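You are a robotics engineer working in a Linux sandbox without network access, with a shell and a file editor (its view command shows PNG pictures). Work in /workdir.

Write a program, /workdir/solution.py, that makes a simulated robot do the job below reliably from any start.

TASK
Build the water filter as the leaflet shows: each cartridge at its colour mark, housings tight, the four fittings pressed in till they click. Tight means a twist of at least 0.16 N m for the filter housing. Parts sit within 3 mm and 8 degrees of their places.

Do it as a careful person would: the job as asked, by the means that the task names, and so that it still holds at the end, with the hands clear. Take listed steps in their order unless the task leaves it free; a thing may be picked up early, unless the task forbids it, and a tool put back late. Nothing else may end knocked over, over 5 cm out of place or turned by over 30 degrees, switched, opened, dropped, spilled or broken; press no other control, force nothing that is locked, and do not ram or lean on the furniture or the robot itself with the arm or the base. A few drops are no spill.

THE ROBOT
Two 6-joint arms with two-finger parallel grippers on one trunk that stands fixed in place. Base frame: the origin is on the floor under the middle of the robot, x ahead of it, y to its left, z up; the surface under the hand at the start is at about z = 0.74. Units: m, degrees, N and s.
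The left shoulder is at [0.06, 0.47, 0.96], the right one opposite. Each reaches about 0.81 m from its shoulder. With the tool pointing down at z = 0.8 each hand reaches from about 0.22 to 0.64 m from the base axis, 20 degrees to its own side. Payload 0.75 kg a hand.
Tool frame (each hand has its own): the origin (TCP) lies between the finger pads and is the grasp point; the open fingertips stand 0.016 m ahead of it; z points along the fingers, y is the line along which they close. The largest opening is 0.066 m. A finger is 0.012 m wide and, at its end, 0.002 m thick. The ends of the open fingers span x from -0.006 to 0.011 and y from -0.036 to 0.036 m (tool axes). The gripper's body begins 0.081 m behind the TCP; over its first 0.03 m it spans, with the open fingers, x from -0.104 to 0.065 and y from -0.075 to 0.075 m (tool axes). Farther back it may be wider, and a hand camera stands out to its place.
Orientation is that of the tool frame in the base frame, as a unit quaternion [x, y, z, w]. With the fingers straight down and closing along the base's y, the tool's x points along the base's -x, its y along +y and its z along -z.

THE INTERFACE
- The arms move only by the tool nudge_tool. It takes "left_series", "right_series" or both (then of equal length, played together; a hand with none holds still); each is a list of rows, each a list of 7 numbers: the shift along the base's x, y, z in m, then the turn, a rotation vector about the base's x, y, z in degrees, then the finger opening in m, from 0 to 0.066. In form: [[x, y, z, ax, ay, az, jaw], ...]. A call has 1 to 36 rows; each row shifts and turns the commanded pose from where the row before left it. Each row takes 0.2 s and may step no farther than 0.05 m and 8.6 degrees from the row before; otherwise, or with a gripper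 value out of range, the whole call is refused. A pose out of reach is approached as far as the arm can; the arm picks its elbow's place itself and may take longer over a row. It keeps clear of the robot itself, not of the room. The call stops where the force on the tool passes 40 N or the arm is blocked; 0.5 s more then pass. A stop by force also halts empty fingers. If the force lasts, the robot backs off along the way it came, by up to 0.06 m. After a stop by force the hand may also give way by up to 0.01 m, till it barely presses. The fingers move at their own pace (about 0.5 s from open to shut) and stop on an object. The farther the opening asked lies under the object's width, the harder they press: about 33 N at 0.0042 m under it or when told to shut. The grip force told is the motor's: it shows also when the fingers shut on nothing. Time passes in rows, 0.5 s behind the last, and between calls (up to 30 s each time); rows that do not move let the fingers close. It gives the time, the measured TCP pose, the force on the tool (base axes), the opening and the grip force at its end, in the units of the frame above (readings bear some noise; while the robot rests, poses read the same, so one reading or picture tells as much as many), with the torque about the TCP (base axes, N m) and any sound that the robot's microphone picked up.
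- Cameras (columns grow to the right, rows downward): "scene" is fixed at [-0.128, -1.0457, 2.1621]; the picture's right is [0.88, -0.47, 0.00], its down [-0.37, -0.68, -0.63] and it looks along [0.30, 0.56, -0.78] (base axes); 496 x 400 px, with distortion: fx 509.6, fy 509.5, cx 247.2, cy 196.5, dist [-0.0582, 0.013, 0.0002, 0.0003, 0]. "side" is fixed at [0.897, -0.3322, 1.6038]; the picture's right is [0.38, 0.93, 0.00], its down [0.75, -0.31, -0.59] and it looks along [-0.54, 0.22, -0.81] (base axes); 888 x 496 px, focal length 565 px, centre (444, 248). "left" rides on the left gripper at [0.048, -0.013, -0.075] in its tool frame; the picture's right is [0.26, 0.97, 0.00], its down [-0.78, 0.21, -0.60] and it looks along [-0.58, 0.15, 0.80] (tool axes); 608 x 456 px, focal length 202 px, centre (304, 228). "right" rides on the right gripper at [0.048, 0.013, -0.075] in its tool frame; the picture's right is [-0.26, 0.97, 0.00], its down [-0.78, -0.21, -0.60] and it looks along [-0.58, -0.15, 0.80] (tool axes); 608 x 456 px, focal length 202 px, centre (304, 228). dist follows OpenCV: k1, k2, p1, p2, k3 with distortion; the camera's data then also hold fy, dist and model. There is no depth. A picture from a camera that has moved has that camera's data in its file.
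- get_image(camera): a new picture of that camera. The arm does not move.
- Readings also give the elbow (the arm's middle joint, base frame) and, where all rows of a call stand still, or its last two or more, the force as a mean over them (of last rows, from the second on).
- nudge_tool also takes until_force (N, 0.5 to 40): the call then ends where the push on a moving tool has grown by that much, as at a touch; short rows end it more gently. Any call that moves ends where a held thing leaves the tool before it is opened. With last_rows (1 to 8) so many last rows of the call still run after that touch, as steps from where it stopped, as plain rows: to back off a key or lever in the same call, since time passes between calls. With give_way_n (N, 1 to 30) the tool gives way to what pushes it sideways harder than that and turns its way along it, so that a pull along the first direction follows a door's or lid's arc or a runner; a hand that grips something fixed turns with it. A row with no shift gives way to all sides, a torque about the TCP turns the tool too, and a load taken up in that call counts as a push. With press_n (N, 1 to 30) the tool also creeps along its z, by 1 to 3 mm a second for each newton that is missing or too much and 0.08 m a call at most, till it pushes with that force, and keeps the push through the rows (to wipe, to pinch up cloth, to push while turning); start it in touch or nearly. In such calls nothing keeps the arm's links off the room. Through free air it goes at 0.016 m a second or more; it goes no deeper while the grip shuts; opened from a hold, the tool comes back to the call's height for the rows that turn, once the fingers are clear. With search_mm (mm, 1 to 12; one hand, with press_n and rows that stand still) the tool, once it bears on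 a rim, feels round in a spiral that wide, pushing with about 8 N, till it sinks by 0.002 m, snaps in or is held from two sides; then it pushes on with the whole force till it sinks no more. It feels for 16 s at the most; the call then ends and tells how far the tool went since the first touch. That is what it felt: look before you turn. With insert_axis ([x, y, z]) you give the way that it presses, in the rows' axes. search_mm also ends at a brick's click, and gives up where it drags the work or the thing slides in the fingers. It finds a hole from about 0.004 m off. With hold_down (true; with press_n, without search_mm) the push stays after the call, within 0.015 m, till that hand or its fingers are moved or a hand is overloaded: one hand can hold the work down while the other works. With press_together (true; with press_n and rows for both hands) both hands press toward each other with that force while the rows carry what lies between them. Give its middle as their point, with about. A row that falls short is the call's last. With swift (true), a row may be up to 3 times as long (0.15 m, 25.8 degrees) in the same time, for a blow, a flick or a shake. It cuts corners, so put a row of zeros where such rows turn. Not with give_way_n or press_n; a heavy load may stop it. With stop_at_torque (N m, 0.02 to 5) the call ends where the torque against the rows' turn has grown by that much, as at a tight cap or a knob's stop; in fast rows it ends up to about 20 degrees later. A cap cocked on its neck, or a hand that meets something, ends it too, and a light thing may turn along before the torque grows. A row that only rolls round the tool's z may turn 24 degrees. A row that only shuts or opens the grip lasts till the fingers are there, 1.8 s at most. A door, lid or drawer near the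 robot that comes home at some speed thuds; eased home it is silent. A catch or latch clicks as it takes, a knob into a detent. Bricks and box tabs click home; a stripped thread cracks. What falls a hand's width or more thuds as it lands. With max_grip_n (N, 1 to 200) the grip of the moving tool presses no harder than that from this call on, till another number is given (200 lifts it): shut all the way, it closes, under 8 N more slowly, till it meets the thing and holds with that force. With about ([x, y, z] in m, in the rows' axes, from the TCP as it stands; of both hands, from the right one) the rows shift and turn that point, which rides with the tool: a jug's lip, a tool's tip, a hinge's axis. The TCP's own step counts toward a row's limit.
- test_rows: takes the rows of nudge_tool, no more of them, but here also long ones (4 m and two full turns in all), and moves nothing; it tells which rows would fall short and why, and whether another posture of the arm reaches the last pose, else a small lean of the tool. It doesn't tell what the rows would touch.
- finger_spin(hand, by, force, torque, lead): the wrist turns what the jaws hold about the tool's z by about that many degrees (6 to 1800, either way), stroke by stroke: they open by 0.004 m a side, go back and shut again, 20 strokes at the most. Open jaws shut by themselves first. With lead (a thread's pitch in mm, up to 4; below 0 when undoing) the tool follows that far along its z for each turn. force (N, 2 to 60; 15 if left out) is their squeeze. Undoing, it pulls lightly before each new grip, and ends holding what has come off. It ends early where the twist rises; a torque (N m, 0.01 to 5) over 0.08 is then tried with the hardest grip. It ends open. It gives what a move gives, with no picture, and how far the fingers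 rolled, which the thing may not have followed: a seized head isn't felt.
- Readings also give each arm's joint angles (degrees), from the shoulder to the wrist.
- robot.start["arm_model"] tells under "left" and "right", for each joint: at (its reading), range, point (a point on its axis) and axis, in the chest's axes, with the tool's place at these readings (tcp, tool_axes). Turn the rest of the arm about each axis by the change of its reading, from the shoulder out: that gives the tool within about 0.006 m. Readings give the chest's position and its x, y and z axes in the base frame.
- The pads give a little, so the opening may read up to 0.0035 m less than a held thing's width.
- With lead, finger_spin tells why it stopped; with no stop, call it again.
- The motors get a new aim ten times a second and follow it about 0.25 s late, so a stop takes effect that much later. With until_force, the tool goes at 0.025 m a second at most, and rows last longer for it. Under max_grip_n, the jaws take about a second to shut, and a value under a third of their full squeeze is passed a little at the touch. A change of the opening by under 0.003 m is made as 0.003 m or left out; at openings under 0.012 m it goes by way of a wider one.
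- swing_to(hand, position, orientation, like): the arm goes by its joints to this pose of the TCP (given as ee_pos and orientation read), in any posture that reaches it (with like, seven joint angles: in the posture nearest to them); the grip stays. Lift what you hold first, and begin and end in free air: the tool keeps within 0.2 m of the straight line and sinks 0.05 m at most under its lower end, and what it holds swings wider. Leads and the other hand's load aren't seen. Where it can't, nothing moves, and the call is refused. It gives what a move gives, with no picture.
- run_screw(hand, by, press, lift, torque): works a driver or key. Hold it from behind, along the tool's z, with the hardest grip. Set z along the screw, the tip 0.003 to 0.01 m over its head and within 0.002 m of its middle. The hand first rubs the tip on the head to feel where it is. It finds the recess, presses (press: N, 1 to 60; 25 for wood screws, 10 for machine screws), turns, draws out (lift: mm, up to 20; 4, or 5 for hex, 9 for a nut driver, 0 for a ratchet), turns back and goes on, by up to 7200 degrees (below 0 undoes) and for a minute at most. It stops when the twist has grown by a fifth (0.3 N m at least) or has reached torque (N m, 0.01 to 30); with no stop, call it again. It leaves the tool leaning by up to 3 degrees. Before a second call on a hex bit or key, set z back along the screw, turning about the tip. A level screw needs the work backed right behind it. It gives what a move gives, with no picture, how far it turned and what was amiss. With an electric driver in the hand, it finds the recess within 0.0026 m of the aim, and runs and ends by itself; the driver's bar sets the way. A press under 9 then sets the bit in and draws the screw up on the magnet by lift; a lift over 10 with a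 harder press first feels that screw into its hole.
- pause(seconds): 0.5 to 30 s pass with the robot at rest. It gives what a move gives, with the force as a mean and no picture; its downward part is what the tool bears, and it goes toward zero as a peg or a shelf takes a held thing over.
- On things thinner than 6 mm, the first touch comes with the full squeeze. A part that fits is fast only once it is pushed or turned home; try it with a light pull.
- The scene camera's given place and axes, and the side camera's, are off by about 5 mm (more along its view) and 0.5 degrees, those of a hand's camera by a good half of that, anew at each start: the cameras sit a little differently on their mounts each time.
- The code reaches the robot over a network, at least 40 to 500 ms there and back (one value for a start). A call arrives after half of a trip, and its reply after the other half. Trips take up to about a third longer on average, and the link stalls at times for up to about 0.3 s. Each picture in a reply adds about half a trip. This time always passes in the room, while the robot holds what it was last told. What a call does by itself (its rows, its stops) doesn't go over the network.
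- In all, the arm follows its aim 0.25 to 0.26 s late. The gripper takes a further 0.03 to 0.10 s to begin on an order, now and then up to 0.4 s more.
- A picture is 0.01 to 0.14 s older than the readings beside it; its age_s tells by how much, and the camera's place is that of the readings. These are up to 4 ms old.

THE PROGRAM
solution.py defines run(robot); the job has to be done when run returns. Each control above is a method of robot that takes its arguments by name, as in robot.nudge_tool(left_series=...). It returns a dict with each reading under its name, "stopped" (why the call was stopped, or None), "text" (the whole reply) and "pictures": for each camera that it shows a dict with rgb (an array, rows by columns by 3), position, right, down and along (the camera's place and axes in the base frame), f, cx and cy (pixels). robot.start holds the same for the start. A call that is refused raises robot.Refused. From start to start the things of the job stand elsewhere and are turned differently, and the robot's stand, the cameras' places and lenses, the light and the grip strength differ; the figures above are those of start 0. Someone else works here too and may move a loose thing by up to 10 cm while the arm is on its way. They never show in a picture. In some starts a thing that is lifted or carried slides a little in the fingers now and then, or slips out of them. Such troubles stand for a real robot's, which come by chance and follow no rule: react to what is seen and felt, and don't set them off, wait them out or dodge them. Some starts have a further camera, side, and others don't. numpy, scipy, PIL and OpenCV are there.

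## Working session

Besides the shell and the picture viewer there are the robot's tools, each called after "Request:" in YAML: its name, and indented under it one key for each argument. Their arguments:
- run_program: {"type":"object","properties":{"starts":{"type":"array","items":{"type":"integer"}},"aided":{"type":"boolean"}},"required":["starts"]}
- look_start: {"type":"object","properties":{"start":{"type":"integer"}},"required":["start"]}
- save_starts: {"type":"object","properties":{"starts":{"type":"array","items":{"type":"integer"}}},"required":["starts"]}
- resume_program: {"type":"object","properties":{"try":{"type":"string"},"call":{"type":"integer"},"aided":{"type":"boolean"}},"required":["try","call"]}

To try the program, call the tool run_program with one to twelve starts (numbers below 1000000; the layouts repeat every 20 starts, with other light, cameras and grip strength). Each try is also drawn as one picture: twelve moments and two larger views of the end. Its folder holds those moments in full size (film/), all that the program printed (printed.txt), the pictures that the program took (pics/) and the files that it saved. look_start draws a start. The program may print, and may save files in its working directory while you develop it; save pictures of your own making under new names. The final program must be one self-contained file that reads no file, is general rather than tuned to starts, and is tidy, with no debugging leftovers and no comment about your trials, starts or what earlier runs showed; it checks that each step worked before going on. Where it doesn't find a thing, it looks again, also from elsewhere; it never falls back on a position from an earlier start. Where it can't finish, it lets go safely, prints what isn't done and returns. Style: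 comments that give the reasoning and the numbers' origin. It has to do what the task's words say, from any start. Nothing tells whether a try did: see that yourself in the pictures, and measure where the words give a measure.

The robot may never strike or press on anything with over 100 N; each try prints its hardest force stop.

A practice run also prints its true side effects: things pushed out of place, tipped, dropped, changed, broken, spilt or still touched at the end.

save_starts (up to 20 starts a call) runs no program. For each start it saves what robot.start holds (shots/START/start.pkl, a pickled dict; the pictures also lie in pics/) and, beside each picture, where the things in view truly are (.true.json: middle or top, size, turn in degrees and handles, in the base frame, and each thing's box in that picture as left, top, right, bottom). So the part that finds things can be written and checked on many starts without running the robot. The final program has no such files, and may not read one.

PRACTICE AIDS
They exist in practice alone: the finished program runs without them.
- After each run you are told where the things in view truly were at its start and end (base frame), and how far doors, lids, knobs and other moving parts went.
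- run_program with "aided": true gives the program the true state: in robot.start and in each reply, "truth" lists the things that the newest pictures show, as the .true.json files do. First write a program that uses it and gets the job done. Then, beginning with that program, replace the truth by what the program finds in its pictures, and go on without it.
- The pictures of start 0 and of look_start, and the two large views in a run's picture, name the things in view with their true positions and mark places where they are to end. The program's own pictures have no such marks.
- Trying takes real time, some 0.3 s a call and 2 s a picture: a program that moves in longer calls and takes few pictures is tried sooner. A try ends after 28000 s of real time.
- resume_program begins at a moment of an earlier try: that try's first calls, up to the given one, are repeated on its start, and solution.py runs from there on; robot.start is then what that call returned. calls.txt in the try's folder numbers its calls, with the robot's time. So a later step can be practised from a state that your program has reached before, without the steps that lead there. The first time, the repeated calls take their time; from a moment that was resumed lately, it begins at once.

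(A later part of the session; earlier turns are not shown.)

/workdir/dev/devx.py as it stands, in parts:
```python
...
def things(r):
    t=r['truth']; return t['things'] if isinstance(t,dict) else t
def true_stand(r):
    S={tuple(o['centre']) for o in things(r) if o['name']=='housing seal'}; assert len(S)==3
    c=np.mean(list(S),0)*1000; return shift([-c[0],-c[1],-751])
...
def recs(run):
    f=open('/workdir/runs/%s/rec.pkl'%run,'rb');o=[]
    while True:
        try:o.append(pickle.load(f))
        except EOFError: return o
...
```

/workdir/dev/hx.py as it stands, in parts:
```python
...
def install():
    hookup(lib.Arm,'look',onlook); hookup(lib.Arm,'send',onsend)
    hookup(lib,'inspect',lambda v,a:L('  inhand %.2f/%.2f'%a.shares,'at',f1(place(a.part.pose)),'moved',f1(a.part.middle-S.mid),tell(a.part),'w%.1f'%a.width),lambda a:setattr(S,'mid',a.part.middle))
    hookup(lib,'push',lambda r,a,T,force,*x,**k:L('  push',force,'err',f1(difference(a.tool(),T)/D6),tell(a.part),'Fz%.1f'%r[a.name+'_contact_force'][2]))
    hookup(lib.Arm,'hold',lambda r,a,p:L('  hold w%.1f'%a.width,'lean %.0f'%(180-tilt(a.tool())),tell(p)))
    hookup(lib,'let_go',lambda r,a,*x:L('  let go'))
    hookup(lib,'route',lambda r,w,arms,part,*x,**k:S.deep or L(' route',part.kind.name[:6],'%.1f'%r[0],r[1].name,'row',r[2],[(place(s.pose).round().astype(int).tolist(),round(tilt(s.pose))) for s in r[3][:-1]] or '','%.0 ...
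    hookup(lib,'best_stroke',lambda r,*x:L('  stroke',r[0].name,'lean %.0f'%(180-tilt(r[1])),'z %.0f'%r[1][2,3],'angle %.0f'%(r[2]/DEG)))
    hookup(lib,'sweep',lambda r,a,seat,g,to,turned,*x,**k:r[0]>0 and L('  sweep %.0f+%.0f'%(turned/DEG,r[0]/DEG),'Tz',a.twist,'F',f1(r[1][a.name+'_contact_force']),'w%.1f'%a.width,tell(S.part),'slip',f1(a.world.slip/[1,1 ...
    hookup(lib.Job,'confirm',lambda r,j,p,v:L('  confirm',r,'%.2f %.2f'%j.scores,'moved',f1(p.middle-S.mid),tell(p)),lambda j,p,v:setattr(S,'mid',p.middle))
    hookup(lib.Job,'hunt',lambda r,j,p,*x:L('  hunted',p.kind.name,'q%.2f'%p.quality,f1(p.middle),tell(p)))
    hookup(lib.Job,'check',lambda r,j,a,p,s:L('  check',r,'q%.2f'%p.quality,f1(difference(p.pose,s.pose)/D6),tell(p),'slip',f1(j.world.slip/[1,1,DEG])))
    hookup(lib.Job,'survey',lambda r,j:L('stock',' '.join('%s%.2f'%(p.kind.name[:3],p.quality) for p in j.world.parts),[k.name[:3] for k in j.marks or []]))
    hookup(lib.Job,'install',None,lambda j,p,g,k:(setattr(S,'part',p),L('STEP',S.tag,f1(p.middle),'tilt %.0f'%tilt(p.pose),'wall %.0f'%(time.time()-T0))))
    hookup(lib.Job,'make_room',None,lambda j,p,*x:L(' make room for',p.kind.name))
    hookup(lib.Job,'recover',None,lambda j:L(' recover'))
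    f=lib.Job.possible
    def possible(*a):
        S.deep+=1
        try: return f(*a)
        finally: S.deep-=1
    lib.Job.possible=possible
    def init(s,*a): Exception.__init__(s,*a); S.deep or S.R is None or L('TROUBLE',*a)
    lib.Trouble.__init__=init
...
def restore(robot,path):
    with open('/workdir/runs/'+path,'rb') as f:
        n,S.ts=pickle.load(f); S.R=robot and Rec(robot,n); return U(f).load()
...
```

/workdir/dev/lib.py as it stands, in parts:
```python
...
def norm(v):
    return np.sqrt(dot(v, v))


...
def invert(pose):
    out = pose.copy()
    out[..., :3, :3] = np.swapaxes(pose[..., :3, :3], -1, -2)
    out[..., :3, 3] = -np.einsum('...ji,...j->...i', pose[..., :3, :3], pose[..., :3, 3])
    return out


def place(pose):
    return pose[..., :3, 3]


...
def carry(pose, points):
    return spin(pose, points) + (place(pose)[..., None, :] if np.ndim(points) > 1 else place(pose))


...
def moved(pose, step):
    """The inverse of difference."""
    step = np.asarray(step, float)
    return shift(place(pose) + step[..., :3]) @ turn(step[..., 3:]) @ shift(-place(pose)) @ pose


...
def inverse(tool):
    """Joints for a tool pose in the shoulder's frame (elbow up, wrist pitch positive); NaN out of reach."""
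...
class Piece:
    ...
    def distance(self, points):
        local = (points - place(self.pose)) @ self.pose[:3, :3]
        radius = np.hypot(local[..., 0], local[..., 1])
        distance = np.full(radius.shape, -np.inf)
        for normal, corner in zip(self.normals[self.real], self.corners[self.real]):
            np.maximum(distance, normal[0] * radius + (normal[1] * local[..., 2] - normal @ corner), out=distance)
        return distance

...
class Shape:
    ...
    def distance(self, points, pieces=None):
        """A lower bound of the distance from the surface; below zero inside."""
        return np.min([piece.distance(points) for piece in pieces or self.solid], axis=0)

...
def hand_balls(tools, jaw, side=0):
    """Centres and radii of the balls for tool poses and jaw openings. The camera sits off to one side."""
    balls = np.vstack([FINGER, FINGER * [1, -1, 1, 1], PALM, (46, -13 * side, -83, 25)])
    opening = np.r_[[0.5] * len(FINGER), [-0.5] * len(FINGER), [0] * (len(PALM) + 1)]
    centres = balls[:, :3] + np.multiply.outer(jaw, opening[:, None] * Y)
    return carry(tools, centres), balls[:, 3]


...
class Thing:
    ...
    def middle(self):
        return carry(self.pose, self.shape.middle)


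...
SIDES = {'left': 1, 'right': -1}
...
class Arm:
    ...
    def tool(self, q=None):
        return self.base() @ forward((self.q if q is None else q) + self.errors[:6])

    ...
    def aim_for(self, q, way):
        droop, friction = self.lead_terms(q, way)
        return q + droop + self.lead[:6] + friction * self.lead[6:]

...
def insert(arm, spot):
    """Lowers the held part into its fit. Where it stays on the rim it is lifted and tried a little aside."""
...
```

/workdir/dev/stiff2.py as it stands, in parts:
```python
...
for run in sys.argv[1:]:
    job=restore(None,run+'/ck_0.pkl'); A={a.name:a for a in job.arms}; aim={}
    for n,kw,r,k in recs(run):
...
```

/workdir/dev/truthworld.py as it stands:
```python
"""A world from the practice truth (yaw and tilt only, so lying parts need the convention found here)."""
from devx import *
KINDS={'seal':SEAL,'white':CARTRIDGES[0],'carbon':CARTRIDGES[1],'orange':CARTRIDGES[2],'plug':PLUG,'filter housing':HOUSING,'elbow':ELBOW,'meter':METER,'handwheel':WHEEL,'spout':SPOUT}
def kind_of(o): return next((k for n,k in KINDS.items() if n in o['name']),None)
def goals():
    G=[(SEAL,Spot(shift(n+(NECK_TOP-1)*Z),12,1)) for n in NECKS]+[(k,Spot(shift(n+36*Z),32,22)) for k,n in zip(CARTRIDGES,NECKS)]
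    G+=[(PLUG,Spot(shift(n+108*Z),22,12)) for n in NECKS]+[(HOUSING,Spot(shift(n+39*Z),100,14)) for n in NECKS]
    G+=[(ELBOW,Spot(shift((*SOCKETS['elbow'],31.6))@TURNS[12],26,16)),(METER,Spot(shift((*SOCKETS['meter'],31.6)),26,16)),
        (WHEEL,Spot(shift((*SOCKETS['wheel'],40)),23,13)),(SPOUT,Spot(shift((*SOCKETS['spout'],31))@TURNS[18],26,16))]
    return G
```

```bash
cd /workdir; cat dev/jumps.py; cat dev/sealin.py; cat dev/pk.py; cat dev/devx.py
```

```text
"""jumps.py RUN : things that moved between two replies although no fingertip was at them."""
from devx import *
for run in sorted(glob.glob('runs/%s_start*'%sys.argv[1]),key=lambda r:int(r.split('start')[1])):
    R=recs(run.split('/')[1]); ts=true_stand(R[0][2]); prev=None
    for name,kw,r,n in R:
        if 'truth' not in r: continue
        T=[(o['name'],carry(ts,np.array(o['centre'])*1000),o['tilt']) for o in things(r)]
        tips=[carry(ts,np.array(r[h+'_ee_pos'])*1000) for h in SIDES]; w=[r[h+'_grip_width'] for h in SIDES]; g=[r[h+'_finger_force'] for h in SIDES]
        if prev is None: prev={}; known=[list(t)+[n] for t in T]; continue
        for nm,p,t in T:
            k=min((k for k in known if k[0]==nm),key=lambda k:norm(k[1]-p),default=None)
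            if k is None: known.append([nm,p,t,n]); continue
            d=norm(k[1]-p); held=any(norm(tip-p)<95 and f>5 for tip,f in zip(tips,g))
            if d>float(sys.argv[2] if len(sys.argv)>2 else 5) and not held and not k[-1]=='h': print(run[5:],'#%d'%n,name,nm,k[1].round(),'->',p.round(),'tilt',k[2],t,'last seen',k[3],'tip %.0f'%min(norm(tip-p) for tip in tips))
            k[1:]=[p,t,n]+(['h'] if held else [])
from hx import *
rows=[]
for run in sorted(glob.glob('/workdir/runs/029_start*'))+sorted(glob.glob('/workdir/runs/028_start*')):
    last=None
    for f in sorted(glob.glob(run+'/v_*_sea*')):
        tag,pose,tool,rgb,T,fingers,parts,held,*_=pickle.load(open(f,'rb'))
        if held is None: last=None; continue
        B=parts[held][1]; m=carry(B,4*Z)
        c=[o for o in T if 'seal' in o['name']]
        if not c: continue
        o=min(c,key=lambda o:norm(o['p']-m)); p=o['p']+[.45,-.45,0]
        if norm(p-m)>9: continue
        it=invert(tool)
        print(f.split('/')[-2][4:],f.split('/v_')[1][:4],'first' if last is None else '     ','lean %2.0f'%(180-tilt(tool)),'true centre in tool',f1(carry(it,p)),'belief',f1(carry(it,m)),'tilt',o['tilt'],o['size'] if last is None else '')
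        last=1
"""pk.py RUN:call[:kind] ... : crops round the held part (or the nearest of that kind), believed outline in red."""
from hx import *
ims=[]
for a in sys.argv[1:]:
    run,n,*k=a.split(':'); run=run.replace('s','_start'); v,W,p=shot(vfile(run,int(n)))
    if k and k[0]=='all': im=cv2.resize(v.rgb[...,::-1],(320,320),interpolation=cv2.INTER_AREA)
    else:
        if k: p=min((p for p in W.parts if p.kind.name.startswith(k[0])),key=lambda p:norm(p.middle-place(v.tool)))
        im=crop(v,p.middle,p.shape.radius*1.25+8,parts=[(p.shape,p.pose)])
    cv2.putText(im,a,(3,14),0,.5,(0,255,255)); ims.append(im)
sheet(ims)
"""Practice helpers."""
import re,sys,pickle,time,json,glob
sys.path.insert(0,'/workdir/dev')
import lib
from lib import *
np.set_printoptions(precision=2,suppress=True,linewidth=220)
class Rec:
    def __init__(s,robot,n=0):
        s._r=robot; s.start=robot.start; s.Refused=robot.Refused; s.f=open('rec.pkl','wb'); s.n=n; s.truth={}; s.t=0; s._d('start',{},robot.start)
    def _d(s,n,kw,r):
        r2=dict(r); r2['pictures']={k:{a:b for a,b in v.items() if a!='rgb'} for k,v in r.get('pictures',{}).items()}
        s.t=r.get('time',s.t); s.last=r
        pickle.dump((n,kw,r2,s.n),s.f); s.f.flush()
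    def __getattr__(s,n):
        if n.startswith('_'): raise AttributeError(n)
        def call(**kw):
            r=getattr(s._r,n)(**kw); s.n+=1; s._d(n,kw,r); return r
        return call
    def __reduce__(s): return (int,(s.n,))
LOG=None
def log(*a):
    global LOG
    if LOG is None: LOG=open('log.txt','w')
    print(*a,file=LOG,flush=True)
def things(r):
    t=r['truth']; return t['things'] if isinstance(t,dict) else t
def true_stand(r):
    S={tuple(o['centre']) for o in things(r) if o['name']=='housing seal'}; assert len(S)==3
    c=np.mean(list(S),0)*1000; return shift([-c[0],-c[1],-751])
def ori(az,tilt,roll=0,p=(0,0,0)):
    return shift(p)@turn(Z,az*DEG)@turn(Y,(180-tilt)*DEG)@turn(Z,roll*DEG)
def jmove(a,T,**kw):
    q=a.joints(T); assert np.isfinite(q).all(),'reach'
    return a.follow(np.linspace(a.q,q,30)[1:],**kw)
def heading(a,p): d=np.array(p)-place(a.base()); return np.arctan2(d[1],d[0])/DEG
def st(a,T=None):
    r=a.reply;h=a.name;s='#%d t%.0f %s '%(a.robot.n,r['time'],h[0])
    if T is not None: d=difference(a.tool(),T); s+='err %s %s '%(d[:3].round(1),(d[3:]/DEG).round(1))
    else: s+='at %s '%place(a.tool()).round(1)
    s+='lag%s F%s Tz%.2f w%.1f g%.0f'%(((inverse(a.aim)-a.aim_for(a.q,0))/DEG).round(1),a.force.round(0),r[h+'_wrist_torque'][2],a.width,r[h+'_finger_force'])
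    s=re.sub(r' +',' ',s).replace('[ ','[').replace(' ]',']').replace('. ',' ').replace('.]',']')
    known=('stops so far','time','stopped','text','truth','pictures','chest')
    ex={k:v for k,v in r.items() if not k.startswith(('left_','right_')+known) and 'joints allow' not in k}
    return s+(' STOP '+r['stopped'] if r['stopped'] else '')+(' '+str(ex) if ex else '')
def save(R,name,obj): pickle.dump((R.n,obj),open('ck_%s.pkl'%name,'wb')); log('CHECKPOINT',name,R.n)
def tr(R,stand,*names):
    return [(o['name'],carry(stand,np.array(o['centre'])*1000).round(1).tolist(),o['tilt'],o['yaw']) for o in things(R.last) if any(n in o['name'] for n in names)]
def park(a): a.follow(np.linspace(a.q,PARK,30)[1:])
def truths(R,stand): return [dict(o,p=carry(stand,np.array(o['centre'])*1000)) for o in things(R.last)] if 'truth' in R.last else []
def keep(R,v,name,stand):
    pickle.dump((name,v.pose,v.tool,(v.image*255+.5).astype(np.uint8),truths(R,stand),v.fingers),open('v_%03d_%s.pkl'%(R.n,name),'wb'))
def loadview(f):
    name,pose,tool,rgb,T,*more=pickle.load(open(f,'rb')); v=View(dict(rgb=rgb,f=202.5,cx=304,cy=228),pose); v.tool=tool; v.things=T; v.name=name; v.rgb=rgb
    c,r=hand_balls(tool,66); v.fingers=more[0] if more else (c[:2*len(FINGER)],r[:2*len(FINGER)])
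    return v
def boot(robot):
    R=Rec(robot); stand,share=find_board([View(p,camera_pose(p)) for c,p in robot.start['pictures'].items() if c in ('scene','side')])
    W=World(stand); A={h:Arm(R,h,W) for h in SIDES}; ts=true_stand(robot.start); V=[]
    for h,a in A.items(): v=a.look(); f=a.sight_fingers(v); log(h,'share %.2f fing %.2f'%(v.share,f)); park(a)
    for h,a in A.items():
        s=SIDES[h]
        for p,az,tilt,roll in SURVEY:
            for back in range(0,200,20):
                T=shift(-back*unit((np.array(p)*[1,s,1]-place(a.base()))*[1,1,0]))@hand_pose(a,np.array(p)*[1,s,1],az*s,tilt,roll*s)
                if slack(a.joints(T))>0: break
            else: log('skip',p); continue
            jmove(a,T); v=a.look(); f=a.sight_fingers(v); log(st(a,T),back,'share %.2f fing %.2f'%(v.share,f)); keep(R,v,'survey'+h[0],ts); V.append(v)
        park(a)
    return R,ts,W,A,V
def resume(robot,f):
    n,(W,A,*more)=pickle.load(open('/workdir/runs/'+f,'rb')); R=Rec(robot,n)
    for a in A.values():
        a.robot=R
        if a.aim.shape==(6,):
            a.lead=np.r_[np.zeros(6), PLAY]; a.lead_spread=np.diag(np.r_[[0.03 * DEG] * 6, 0.2 * PLAY] ** 2); a.part=None; a.reset_aim()
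    return (R,W,A,*more)
def recs(run):
    f=open('/workdir/runs/%s/rec.pkl'%run,'rb');o=[]
    while True:
        try:o.append(pickle.load(f))
        except EOFError: return o
def readq(r,h):
    P=shift(1000*np.array(r[h+'_ee_pos']));P[:3,:3]=Rotation.from_quat(r[h+'_orientation']).as_matrix()
    return inverse(invert(shift([60,470*SIDES[h],960]))@P)
```

```bash
cd /workdir && sed -n 1,75p runs/029_start1/log.txt | cut -c1-190
```

```text
#44 t125   hunted spout q1.01 [190.3 -341.8 71.0] T-B[0.1 1.4 -0.0] t4/4 y-90/-90
#44 t125 stock ora1.40 plu1.30 plu1.07 plu0.82 hou0.91 hou0.91 hou0.86 bla1.22 sea1.07 sea1.03 sea1.01 whi1.30 han1.14 elb1.10 met0.89 spo1.01 ['whi', 'bla', 'ora']
#44 t125 CHECKPOINT 0
#44 t125 STEP sea0 [-0.1 87.8 14.2] tilt 0 wall 554
#44 t125  route seal 3.4 left row 4  
#47 t140   confirm True 0.60 0.65 moved [0.3 0.7 -0.1] T-B[0.3 -1.0 -0.1] t0/0
#49 t144   hold w3.5 lean 30 T-B[-0.3 1.2 -0.1] t1/0
#51 t146   inhand 0.62/0.62 at [-0.6 90.3 37.6] moved [0.1 1.5 0.1] T-B[-0.1 -0.5 0.4] t1/5 w3.5
#51 t146  route seal 1.1 left row 10  
#53 t152   hold w3.5 lean 26 T-B[0.5 -1.5 0.3] t4/4
#53 t152   inhand 0.24/0.59 at [189.9 26.8 69.8] moved [-0.9 -1.3 -0.1] T-B[0.5 -1.5 0.3] t4/4 w3.5
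#55 t156   inhand 0.59/0.59 at [192.0 26.5 61.5] moved [0.0 -0.4 0.1] T-B[0.7 -1.6 0.6] t17/12 w3.5
#57 t160   push 0 err [-1.0 -0.9 -0.3 -0.2 0.0 -0.2] T-B[0.6 -1.1 0.4] t19/14 Fz2.6
#58 t163   push 0 err [2.3 -1.2 0.5 -0.7 -0.5 0.1] T-B[1.1 -1.2 0.3] t18/13 Fz-3.5
#59 t168   push 1.5 err [1.1 -0.5 2.5 -0.3 0.0 -0.1] T-B[0.4 -1.4 1.1] t8/0 Fz2.7
#60 t171   let go
#65 t182   hunted seal q0.51 [188.8 27.7 47.8] T-B[0.7 -0.1 2.2] t12/20
#65 t182   check False q0.51 [-0.7 1.1 12.1 15.5 15.3 -90.0] T-B[0.7 -0.1 2.2] t12/20 slip [0.3 0.2 -0.0]
#65 t182 TROUBLE the seal does not sit right
#65 t182  recover
#67 t184 STEP sea0 [188.8 27.7 47.8] tilt 20 wall 796
#67 t184  route seal 6.5 left row 14  
#69 t191   confirm False 0.28 -0.04 moved [0.0 0.0 0.0] T-B[0.7 -0.1 2.2] t12/20
#71 t194   hold w2.2 lean 43 T-B[0.3 -1.5 0.7] t12/20
#73 t196   LOW share 0.32
#73 t196   inhand 0.43/0.44 at [191.0 26.7 69.9] moved [2.8 -1.1 -1.5] T-B[-2.1 0.1 -0.7] t19/19 w2.2
#73 t196  route seal 0.9 left row 13  
#75 t202   LOW share 0.49
#75 t202   inhand 0.43/0.42 at [193.2 29.9 70.3] moved [1.9 1.3 -1.3] T-B[-1.7 0.7 -0.3] t2/2 w2.2
#78 t208   inhand 0.43/0.42 at [185.3 27.6 59.9] moved [0.0 0.3 0.1] T-B[-1.9 1.1 -0.8] t13/14 w2.2
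#79 t210   push 0 err [-0.2 -1.1 2.2 0.1 -0.2 -0.4] T-B[-2.2 1.1 0.0] t12/14 Fz2.6
#80 t212   push 0 err [-2.8 -0.7 -1.5 -0.1 0.6 -0.2] T-B[-2.3 0.8 2.4] t8/13 Fz2.9
#81 t216   push 1.5 err [-2.3 -0.3 0.5 0.1 -0.1 -0.5] T-B[-1.7 1.4 -1.7] t5/0 Fz4.8
#82 t219   let go
#83 t219   check True q0.74 [-0.4 0.8 0.0 -0.1 0.0 0.9] T-B[-1.4 0.7 -0.0] t0/0 slip [-0.7 0.1 0.4]
#83 t219 DONE sea0 in 94
#83 t219 CHECKPOINT 1
#83 t219 STEP sea1 [-0.1 -88.1 14.0] tilt 0 wall 985
#83 t219  route seal 3.4 left row 11  
#85 t224   LOW share 0.41
#85 t224   confirm True 0.56 0.61 moved [1.1 -1.1 0.2] T-B[-0.6 0.7 -0.2] t0/1
#88 t229   hold w3.5 lean 16 T-B[1.1 -2.5 1.8] t4/1
#90 t231   inhand 0.48/0.63 at [3.9 -91.7 36.8] moved [2.7 -2.8 1.2] T-B[-2.2 0.3 0.2] t4/4 w3.5
#90 t231  route seal 0.9 left row 11  
#92 t236   inhand 0.23/0.48 at [186.7 117.2 69.2] moved [0.0 -0.0 0.0] T-B[-2.2 -0.7 -0.2] t3/0 w3.2
#94 t239   inhand 0.17/0.49 at [186.6 120.0 61.1] moved [0.0 -0.0 -0.0] T-B[-2.6 -0.3 -0.0] t16/14 w3.2
#95 t241   push 0 err [0.5 -0.6 1.8 -0.5 -0.3 -0.2] T-B[-2.7 -0.4 -0.6] t16/14 Fz2.7
#96 t243   push 0 err [2.6 3.7 1.1 0.0 -0.4 0.3] T-B[-2.5 -0.7 -0.0] t15/14 Fz1.7
#97 t247   push 1.5 err [2.5 1.0 2.9 -0.2 -0.3 0.1] T-B[-3.0 -1.1 -0.1] t3/0 Fz6.3
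#98 t250   let go
#99 t250   check True q0.75 [0.6 -0.5 -0.0 -0.0 -0.1 -1.3] T-B[-1.2 -0.1 0.0] t0/0 slip [-2.0 1.2 1.0]
#99 t250 DONE sea1 in 31
#99 t250 CHECKPOINT 2
#99 t250 STEP sea2 [0.1 -0.1 13.9] tilt 0 wall 1151
#99 t250  route seal 3.6 left row 12  
#101 t255   LOW share 0.41
#101 t255   confirm True 0.41 0.45 moved [0.6 -1.1 0.2] T-B[-0.2 0.7 -0.1] t0/0
#103 t259   hold w3.2 lean 31 T-B[0.5 -2.2 0.9] t4/0
#105 t261   LOW share 0.47
#105 t261   inhand 0.18/0.38 at [2.0 -1.1 38.0] moved [0.0 0.0 -0.0] T-B[0.5 -2.4 1.0] t4/0 w3.2
#105 t261  route seal 0.9 left row 10  
#107 t266   inhand 0.32/0.45 at [190.4 -61.2 70.1] moved [2.0 -3.0 -0.5] T-B[-1.1 1.5 1.9] t4/3 w3.0
#109 t270   inhand 0.36/0.45 at [183.8 -59.6 61.0] moved [-0.4 0.3 0.5] T-B[-1.6 0.8 1.1] t17/13 w3.0
#111 t273   push 0 err [0.7 0.7 1.0 -0.2 -0.1 0.4] T-B[-1.2 0.3 2.1] t18/14 Fz2.5
#112 t275   push 0 err [-2.2 -2.7 -0.3 -0.0 0.0 -0.3] T-B[-1.4 0.9 1.4] t18/14 Fz0.8
#113 t280   push 1.5 err [-0.7 -1.3 1.2 -0.1 0.1 -0.3] T-B[-0.8 1.4 1.4] t6/0 Fz4.5
#114 t284   let go
#119 t296   hunted seal q0.55 [187.6 -58.0 47.5] T-B[-0.1 0.5 1.5] t7/11
#119 t296   check False q0.55 [0.1 0.9 11.6 9.6 6.9 -91.5] T-B[-0.1 0.5 1.5] t7/11 slip [-2.7 1.8 1.1]
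#119 t296 TROUBLE the seal does not sit right
#119 t296  recover
#121 t298 STEP sea2 [187.6 -58.0 47.5] tilt 11 wall 1340
#121 t298 TROUBLE no room to grasp the seal
#121 t298  make room for seal
#121 t298 TROUBLE no room to bring the seal to its place
```

```bash
cd /workdir && cat dev/conftest.py; cat dev/sub.py; cat dev/build.py; for k in 6 3 16 15; do echo "== $k"; grep -v "inhand\|push\|let go\|LOW\|CHECKPOINT\|hold w" runs/029_start$k/log.txt | cut -c1-170 | head -40; done
```

```text
from hx import *
from truthworld import kind_of
rng=np.random.default_rng(1); out=[]
runs=sorted(glob.glob('/workdir/runs/029_start*')+glob.glob('/workdir/runs/028_start*'))[int(sys.argv[1])::2]
for run in runs:
    calls=[int(l.split()[0][1:]) for l in open(run+'/log.txt') if ' confirm ' in l or ' check ' in l]
    for n in calls:
        try: v,W,held=shot(vfile(run.split('/')[-1],n))
        except Exception as e: continue
        if held: continue
        for p in sorted(W.parts,key=lambda p:norm(p.middle-carry(v.tool,30*Z)))[:2]:
            c=[o for o in v.things if kind_of(o) is p.kind]
            if not c or norm(p.middle-v.eye)>220 or v.sees(carry(p.pose,p.shape.skin)).mean()<.4: continue
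            o=min(c,key=lambda o:norm(o['p']-p.middle))
            if norm(o['p']-p.middle)>3.5: continue
            home=p.pose
            def score(pose):
                p.pose=pose
                spread=doubt(shift(p.middle),pose,(1.3,1.3,.5),(1,1,3))
                share,q,_=fit(W,[v],p,pose,spread,(5,2.5,1.2))
                return share,colour_score([Evidence(v,W,p)],p.shape,q[None])[0]
            out.append((p.kind.name,1,*score(home),run.split('/')[-1],n,0))
            k=0
            for _ in range(30):
                d=rng.uniform(12,60); g=shift(d*spin(turn(Z,rng.uniform(0,7)),X))@home
                if not p.fitted: g=resting(W,p.shape,g)
                pts=carry(g,p.shape.skin)
                if (p.fitted or abs(g[2,3]-home[2,3])<2) and W.distance(pts,without=[p],ground=9).min()>0 and v.sees(pts).mean()>.4:
                    out.append((p.kind.name,0,*score(g),run.split('/')[-1],n,d)); k+=1
                    if k==2: break
            p.pose=home
pickle.dump(out,open('/tmp/conf%s.pkl'%sys.argv[1],'wb'))
def sub(f,*pairs):
    f=f if f.startswith('/') else '/workdir/'+f
    s=open(f).read()
    for a,b in pairs:
        assert a in s,(f,a); s=s.replace(a,b)
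    open(f,'w').write(s)
def cut(f,a,b,new):
    f='/workdir/'+f; s=open(f).read(); i=s.index(a); j=s.index(b,i) if b else len(s); open(f,'w').write(s[:i]+new+s[j:])
import glob,sys
src=''.join(open(f).read().rstrip('\n')+'\n\n\n' for f in sorted(glob.glob('/workdir/src/[a-z]_*.py'))).rstrip('\n')+'\n'
open(sys.argv[1] if len(sys.argv)>1 else '/workdir/dev/lib.py','w').write(src)
== 6
#40 t86 stock ora1.41 plu1.35 plu1.31 plu1.29 hou0.92 hou0.84 hou0.94 bla1.21 sea1.00 sea0.94 sea0.89 whi1.37 han0.81 elb1.31 met1.08 spo0.77 ['whi', 'bla', 'ora']
#40 t86 STEP elb12 [132.3 -243.4 8.4] tilt 90 wall 419
#40 t86  route elbow 13.0 right row 222 [([129, -16, 33], 0)] 
#42 t121   confirm True 0.60 0.44 moved [0.9 0.6 0.2] T-B[-0.7 -0.7 -0.6] t90/90 y71/-29
#46 t127  route elbow 7.7 right row 174 [([129, -16, 33], 0)] 
#53 t143  route elbow 1.9 left row 23  
#56 t156   confirm False 0.44 -0.03 moved [0.0 0.0 0.0] T-B[-1.4 -0.3 -1.5] t0/0 y-155/107
#108 t306 TROUBLE the elbow is not to be found
#108 t306  recover
#110 t308 STEP elb12 [125.7 -8.6 53.2] tilt 0 wall 1044
#162 t458 TROUBLE the elbow is not to be found
#162 t458  recover
#164 t459 STEP elb12 [125.5 -8.5 53.0] tilt 0 wall 1348
#198 t564 LATE
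#198 t564 END cpu 77 wall 1504
== 3
#40 t95 stock ora1.05 plu1.36 plu1.33 plu1.27 hou1.05 hou0.82 hou0.86 bla1.29 sea1.12 sea0.98 sea0.94 whi1.31 han1.04 elb1.20 met1.02 spo0.75 ['whi', 'bla', 'ora']
#40 t95 STEP elb12 [83.5 16.9 9.2] tilt 94 wall 506
#40 t95  route elbow 15.3 right row 230 [([82, -162, 14], 90)] 
#42 t132   confirm False 0.12 -0.69 moved [0.0 0.0 0.0] T-B[-22.1 -21.3 -1.2] t90/94 y-150/94
#46 t141   hunted elbow q1.56 [60.7 -4.8 8.1] T-B[0.7 0.3 -0.1] t90/90 y-150/100
#46 t141 TROUBLE no room to grasp the elbow
#46 t141  make room for elbow
#46 t141  route meter 1.4 right row 310  
#48 t149   confirm True 0.54 0.36 moved [0.2 -0.5 -0.0] T-B[0.0 0.3 -0.0] t0/1 y-9/82
#53 t156  route meter 0.4 right row 308  
#63 t176  route elbow 14.8 right row 157 [([82, -162, 14], 90)] 
#65 t180   confirm True 0.68 0.70 moved [0.5 -0.2 0.1] T-B[0.2 0.5 -0.1] t90/90 y-149/100
#69 t186  route elbow 12.6 right row 155 [([82, -162, 14], 90)] 
#73 t199  route elbow 6.3 right row 222  
#75 t207   confirm False 0.48 0.06 moved [0.0 0.0 0.0] T-B[-1.6 -2.1 0.0] t90/90 y-27/-138
#79 t217   hunted elbow q1.48 [59.4 -155.0 8.1] T-B[1.0 0.5 -0.1] t90/90 y-27/-138
#79 t217  route elbow 5.9 right row 222  
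#81 t224   confirm False 0.45 0.08 moved [0.0 0.0 0.0] T-B[1.0 0.5 -0.1] t90/90 y-27/-138
#85 t230  route elbow 0.8 right row 163  
#93 t247   sent r {'may_stop': True}  {'heard': 'snap'}
#95 t252 DONE elb12 in 157
#95 t252 STEP met13 [10.0 -195.5 18.0] tilt 0 wall 1061
#95 t252  route meter 1.6 right row 265  
#97 t260   confirm True 0.58 0.29 moved [0.4 0.1 1.6] T-B[0.1 0.9 -1.7] t0/2 y7/95
#102 t268  route meter 0.4 right row 265  
#112 t288   sent r {'may_stop': True}  {'heard': 'snap'}
#114 t293 DONE met13 in 41
#114 t293 STEP spo14 [190.6 -339.3 70.8] tilt 4 wall 1254
#118 t304   hunted spout q0.93 [190.4 -339.5 70.8] T-B[0.1 -0.9 0.2] t4/4 y-90/-90
#118 t304  route spout 2.0 right row 211  
#121 t318   confirm True 0.64 0.29 moved [0.0 0.0 0.0] T-B[0.1 -0.9 0.2] t4/4 y-90/-90
#127 t328  route spout 0.7 right row 211  
#145 t358   sent r {'may_stop': True}  {'heard': 'snap'}
#147 t364 DONE spo14 in 71
#147 t364 STEP han15 [138.3 -302.6 10.2] tilt 0 wall 1457
#147 t364  route handwh 2.1 right row 12  
#149 t371   confirm True 0.52 0.60 moved [-0.1 0.7 0.1] T-B[0.2 -0.5 -0.3] t0/0
#155 t381  route handwh 0.6 right row 10  
#157 t388 LATE
#157 t388 END cpu 74 wall 1503
== 16
#40 t103 stock ora1.33 plu1.32 plu1.28 plu1.01 hou1.04 hou0.96 hou0.86 bla0.96 sea1.10 sea1.06 sea0.93 whi1.29 han1.21 elb1.20 met0.83 spo0.79 ['whi', 'bla', 'ora']
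#40 t103 STEP elb12 [4.4 -288.0 10.3] tilt 84 wall 500
#40 t103  route elbow 11.9 right row 207 [([129, -16, 33], 0)] 
#42 t140   confirm True 0.72 0.71 moved [0.3 0.2 -1.0] T-B[0.7 -0.7 -1.3] t90/86 y11/-96
#46 t147  route elbow 8.4 right row 174 [([129, -16, 33], 0)] 
#56 t173  route elbow 1.9 left row 23  
#59 t185   confirm False 0.42 -0.04 moved [0.0 0.0 0.0] T-B[-0.8 -0.4 -1.5] t0/0 y-161/104
#111 t357 TROUBLE the elbow is not to be found
#111 t357  recover
#113 t360 STEP elb12 [126.6 -8.2 53.2] tilt 0 wall 1189
#165 t532 TROUBLE the elbow is not to be found
#165 t532  recover
#167 t536 STEP elb12 [126.6 -8.2 53.0] tilt 0 wall 1501
#167 t536 LATE
#167 t536 END cpu 72 wall 1501
== 15
#44 t129   hunted spout q0.96 [190.4 -341.7 71.0] T-B[0.1 1.2 -0.0] t4/4 y-90/-89
#44 t129 stock ora1.37 plu1.30 plu1.29 plu0.66 hou0.93 hou0.95 hou0.83 bla1.11 sea0.94 sea0.90 sea0.80 whi1.34 han1.07 elb1.21 met0.73 spo0.96 ['whi', 'bla', 'ora']
#44 t129 STEP elb12 [138.8 -361.3 10.1] tilt 93 wall 491
#44 t129  route elbow 27.0 right row 488 [([81, -181, 14], 90), ([129, -16, 33], 0)] 
#47 t147   confirm True 0.80 0.83 moved [-0.8 0.1 -0.0] T-B[0.4 -0.2 -2.1] t90/92 y-177/75
#51 t153  route elbow 20.5 right row 464 [([81, -181, 14], 90), ([129, -16, 33], 0)] 
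#55 t167  route elbow 10.5 right row 209 [([129, -16, 33], 0)] 
#57 t174   confirm True 0.83 0.81 moved [0.1 0.4 -0.9] T-B[-1.3 -0.6 0.9] t90/90 y9/-98
#65 t188  route elbow 7.8 right row 163 [([129, -16, 33], 0)] 
#73 t206  route elbow 1.8 left row 23  
#76 t216   confirm False 0.46 0.05 moved [0.0 0.0 0.0] T-B[0.3 -0.6 -1.5] t0/0 y-105/157
#80 t224   hunted elbow q0.49 [121.0 -13.6 53.4] T-B[0.5 0.2 -1.4] t0/0 y-105/165
#80 t224  route elbow 1.8 left row 23  
#82 t229   confirm False 0.46 0.02 moved [0.0 0.0 0.0] T-B[0.5 0.2 -1.4] t0/0 y-105/165
#86 t235  route elbow 0.6 left row 23  
#93 t246   sent l {'may_stop': True}  {'heard': 'snap'}
#95 t250 DONE elb12 in 122
#95 t250 STEP met13 [238.4 -328.5 18.1] tilt 0 wall 1010
#95 t250 TROUBLE no room to grasp the meter
#95 t250  make room for meter
#95 t250  route spout 2.0 right row 213  
#98 t263   confirm True 0.40 0.25 moved [0.0 0.0 0.0] T-B[0.1 1.2 -0.0] t4/4 y-90/-89
#102 t270 TROUBLE the spout slipped out of the fingers
#102 t270  recover
#105 t275 STEP met13 [238.4 -328.5 18.1] tilt 0 wall 1097
#105 t275 TROUBLE no room to grasp the meter
#105 t275  make room for meter
#138 t381   hunted spout q0.62 [190.7 -340.1 71.1] T-B[-0.3 -0.4 0.9] t4/4 y-90/-89
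#138 t381  route spout 2.1 right row 213  
#141 t404   confirm True 0.41 0.32 moved [0.0 0.0 0.0] T-B[-0.3 -0.4 0.9] t4/4 y-90/-89
#145 t412 TROUBLE the spout slipped out of the fingers
#145 t412  recover
#148 t416 STEP met13 [238.4 -328.5 18.1] tilt 0 wall 1395
#148 t416 TROUBLE no room to grasp the meter
#148 t416  make room for meter
#166 t482 LATE
#166 t482 END cpu 141 wall 1512
```

```bash
cd /workdir && cat > dev/jumps.py <<'EOF'
"""jumps.py RUN [mm] : things that moved between two replies although no fingers held them."""
from devx import *
for run in sorted(glob.glob('runs/%s_start*'%sys.argv[1]),key=lambda r:int(r.split('start')[1])):
    R=recs(run.split('/')[1]); ts=true_stand(R[0][2]); known=None
    for name,kw,r,n in R:
        if 'left_ee_pos' in r:
            tips=[carry(ts,np.array(r[h+'_ee_pos'])*1000) for h in SIDES]; g=[r[h+'_finger_force'] for h in SIDES]
            for k in known or []:
                if any(norm(tip-k['p'])<75 and f>5 for tip,f in zip(tips,g)): k['held']=True
        if 'truth' not in r: continue
        T=[dict(name=o['name'],p=carry(ts,np.array(o['centre'])*1000),t=o['tilt'],n=n,held=False) for o in things(r)]
        if known is None: known=T; continue
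        for o in T:
            same=[k for k in known if k['name']==o['name']]
            if not same: known.append(o); continue
            k=min(same,key=lambda k:norm(k['p']-o['p'])); d=norm(k['p']-o['p'])
            if d>5 and any(j['held'] for j in same): k=min((j for j in same if j['held']),key=lambda k:norm(k['p']-o['p']))
            held=any(norm(tip-o['p'])<95 and f>5 for tip,f in zip(tips,g))
            if d>float(sys.argv[2] if len(sys.argv)>2 else 5) and not held and not k['held']: print(run[5:],'#%d'%n,o['name'],k['p'].round(),'->',o['p'].round(),'tilt',k['t'],o['t'],'last seen',k['n'],'tip %.0f'%min(norm(tip-o['p']) for tip in tips))
            k.update(o,held=held)
EOF
python3 dev/jumps.py 029; python3 dev/jumps.py 028 | head -30
```

```text
029_start3 #41 inlet elbow [83. 17.  8.] -> [61. -4.  8.] tilt 90 90 last seen 40 tip 53
029_start6 #41 filter housing [ 190. -225.   49.] -> [ 183. -252.   49.] tilt 0 0 last seen 40 tip 70
028_start0 #464 housing seal [189. 115.  36.] -> [186. 109.  36.] tilt 0 0 last seen 463 tip 113
028_start7 #475 blue end plug [188.  29. 120.] -> [188. -58. 120.] tilt 0 0 last seen 475 tip 5
028_start7 #476 blue end plug [189. 115. 120.] -> [188.  29. 120.] tilt 0 0 last seen 476 tip 85
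028_start7 #477 blue end plug [191. 115. 126.] -> [189. 115. 120.] tilt 14 0 last seen 471 tip 172
028_start7 #591 chrome spout [ 193. -340.   71.] -> [ 205. -334.   73.] tilt 4 6 last seen 590 tip 48
028_start14 #696 white sediment cartridge [188. 115.  78.] -> [195. 115.  81.] tilt 0 5 last seen 695 tip 44
028_start14 #696 blue end plug [188. 115. 120.] -> [199. 115. 123.] tilt 0 5 last seen 695 tip 11
028_start14 #696 housing seal [185. -59.  52.] -> [190. -59.  55.] tilt 20 15 last seen 695 tip 182
028_start14 #696 black carbon cartridge [188.  28.  78.] -> [195.  28.  81.] tilt 0 5 last seen 695 tip 92
028_start14 #696 blue end plug [187. -59. 120.] -> [198. -59. 123.] tilt 0 5 last seen 695 tip 168
028_start14 #696 orange scale cartridge [188. -59.  78.] -> [195. -59.  81.] tilt 0 5 last seen 695 tip 174
028_start14 #696 blue end plug [188.  28. 120.] -> [199.  27. 123.] tilt 0 5 last seen 695 tip 83
028_start14 #696 filter housing [188.  28.  89.] -> [196.  28.  92.] tilt 0 5 last seen 695 tip 87
028_start14 #696 filter housing [188. 115.  93.] -> [196. 115.  96.] tilt 0 5 last seen 695 tip 29
028_start14 #704 orange scale cartridge [195. -60.  81.] -> [189. -60.  78.] tilt 5 0 last seen 703 tip 169
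028_start14 #708 blue end plug [188. -59. 120.] -> [188.  27. 120.] tilt 0 0 last seen 708 tip 88
028_start14 #708 filter housing [188.  27.  89.] -> [188. 114.  91.] tilt 0 0 last seen 708 tip 24
028_start14 #709 white sediment cartridge [188. 114.  78.] -> [193. 114.  80.] tilt 0 4 last seen 708 tip 45
028_start14 #709 blue end plug [189. 114. 120.] -> [196. 114. 122.] tilt 0 4 last seen 708 tip 12
028_start14 #709 black carbon cartridge [188.  27.  78.] -> [193.  27.  80.] tilt 0 4 last seen 708 tip 92
028_start14 #709 orange scale cartridge [188. -60.  78.] -> [193. -60.  80.] tilt 0 4 last seen 708 tip 173
028_start14 #709 blue end plug [188.  27. 120.] -> [196.  27. 122.] tilt 0 4 last seen 708 tip 81
028_start14 #709 filter housing [188. 114.  91.] -> [194. 114.  93.] tilt 0 3 last seen 708 tip 32
028_start14 #717 orange scale cartridge [196. -60.  81.] -> [191. -61.  79.] tilt 5 1 last seen 716 tip 169
028_start14 #721 blue end plug [190. 113. 120.] -> [190.  27. 120.] tilt 0 0 last seen 721 tip 88
028_start14 #721 filter housing [189.  27.  89.] -> [189. 114.  90.] tilt 0 0 last seen 721 tip 22
028_start14 #722 blue end plug [190.  27. 120.] -> [192. 112. 123.] tilt 0 2 last seen 721 tip 10
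028_start14 #722 blue end plug [199. -60. 123.] -> [193.  25. 122.] tilt 5 2 last seen 716 tip 83
028_start14 #722 filter housing [197.  27.  92.] -> [191.  26.  92.] tilt 5 2 last seen 716 tip 86
028_start14 #723 blue end plug [192. 112. 123.] -> [199. 113. 123.] tilt 2 4 last seen 722 tip 11Traceback (most recent call last):
  File "/workdir/dev/jumps.py", line 19, in <module>
    if d>float(sys.argv[2] if len(sys.argv)>2 else 5) and not held and not k['held']: print(run[5:],'#%d'%n,o['name'],k['p'].round(),'->',o['p'].round(),'tilt',k['t'],o['t'],'last seen',k['n'],'tip %.0f'%min(norm(tip-o['p']) for tip in tips))
                                                                                      ~~~~~^^^^^^^^^^^^^^^^^^^^^^^^^^^^^^^^^^^^^^^^^^^^^^^^^^^^^^^^^^^^^^^^^^^^^^^^^^^^^^^^^^^^^^^^^^^^^^^^^^^^^^^^^^^^^^^^^^^^^^^^^^^^^^^^^^^^^^^^^^^^^^^^^^^^^^^
BrokenPipeError: [Errno 32] Broken pipe
```

```bash
cd /workdir && cat > /tmp/j6.py <<'EOF'
import sys;sys.path.insert(0,'/workdir/dev')
from hx import *
for run in ('029_start6','029_start3'):
    job=restore(None,run+'/ck_0.pkl'); W=job.world; R=recs(run)
    for name,kw,r,n in R:
        if n==41:
            h=[k for k in kw if 'series' in k][0].split('_')[0]; a=[a for a in job.arms if a.name==h][0]
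            aim=a.aim; P=[]
            for row in kw[h+'_series']:
                aim=moved(aim,np.array(row[:6])*np.repeat([1000,DEG],3)); q=inverse(aim); q=q-(a.aim_for(q,0)-q); P.append(a.tool(q))
            P=np.array(P); c,rad=hand_balls(P,row[6]*1000,SIDES[h])
            print(run,h,len(P),place(P[-1]).round(),r['stopped'],r[h+'_contact_force'])
            for p in W.parts:
                d=(p.shape.distance(carry(invert(p.pose),c.reshape(-1,3))).reshape(c.shape[:2])-rad).min(1)
                if d.min()<80: print('  ',p.kind.name,p.middle.round(),'gap %.0f at row %d'%(d.min(),d.argmin()),'tcp dist %.0f'%norm(place(P)-p.middle).min(), 'first within 120: row',np.argmax(norm(place(P)-p.middle)<120))
EOF
python3 /tmp/j6.py; ls runs/029_start6 | head -20; cat runs/029_start6/printed.txt | tail -5
```

```text
029_start6 right 23 [ 112. -277.   42.] None [-4.7, -1.3, 1.4]
   housing [ 190. -225.   49.] gap 45 at row 16 tcp dist 93 first within 120: row 14
   elbow [ 132. -243.    8.] gap 20 at row 19 tcp dist 52 first within 120: row 14
   meter [  34. -366.   18.] gap 7 at row 19 tcp dist 121 first within 120: row 0
   spout [ 191. -339.   71.] gap 25 at row 15 tcp dist 100 first within 120: row 14
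029_start3 right 33 [81. 17. 49.] None [-4.5, -5.8, 0.8]
   plug [ 75. 133.  12.] gap 64 at row 29 tcp dist 122 first within 120: row 0
   seal [ -0. -88.  14.] gap 54 at row 29 tcp dist 137 first within 120: row 0
   seal [ 0.  0. 14.] gap 41 at row 29 tcp dist 90 first within 120: row 25
   seal [-0. 88. 14.] gap 43 at row 29 tcp dist 113 first within 120: row 27
   elbow [84. 17.  9.] gap 18 at row 29 tcp dist 40 first within 120: row 24
   meter [ 61. -50.  18.] gap 19 at row 29 tcp dist 76 first within 120: row 24
calls.txt
ck_0.pkl
film
film.png
log.txt
pics
printed.txt
rec.pkl
solution.py
v_0003_survey.pkl
v_0005_survey.pkl
v_0008_survey.pkl
v_0010_survey.pkl
v_0012_survey.pkl
v_0014_survey.pkl
v_0016_survey.pkl
v_0018_survey.pkl
v_0020_survey.pkl
v_0022_survey.pkl
v_0025_survey.pkl
```

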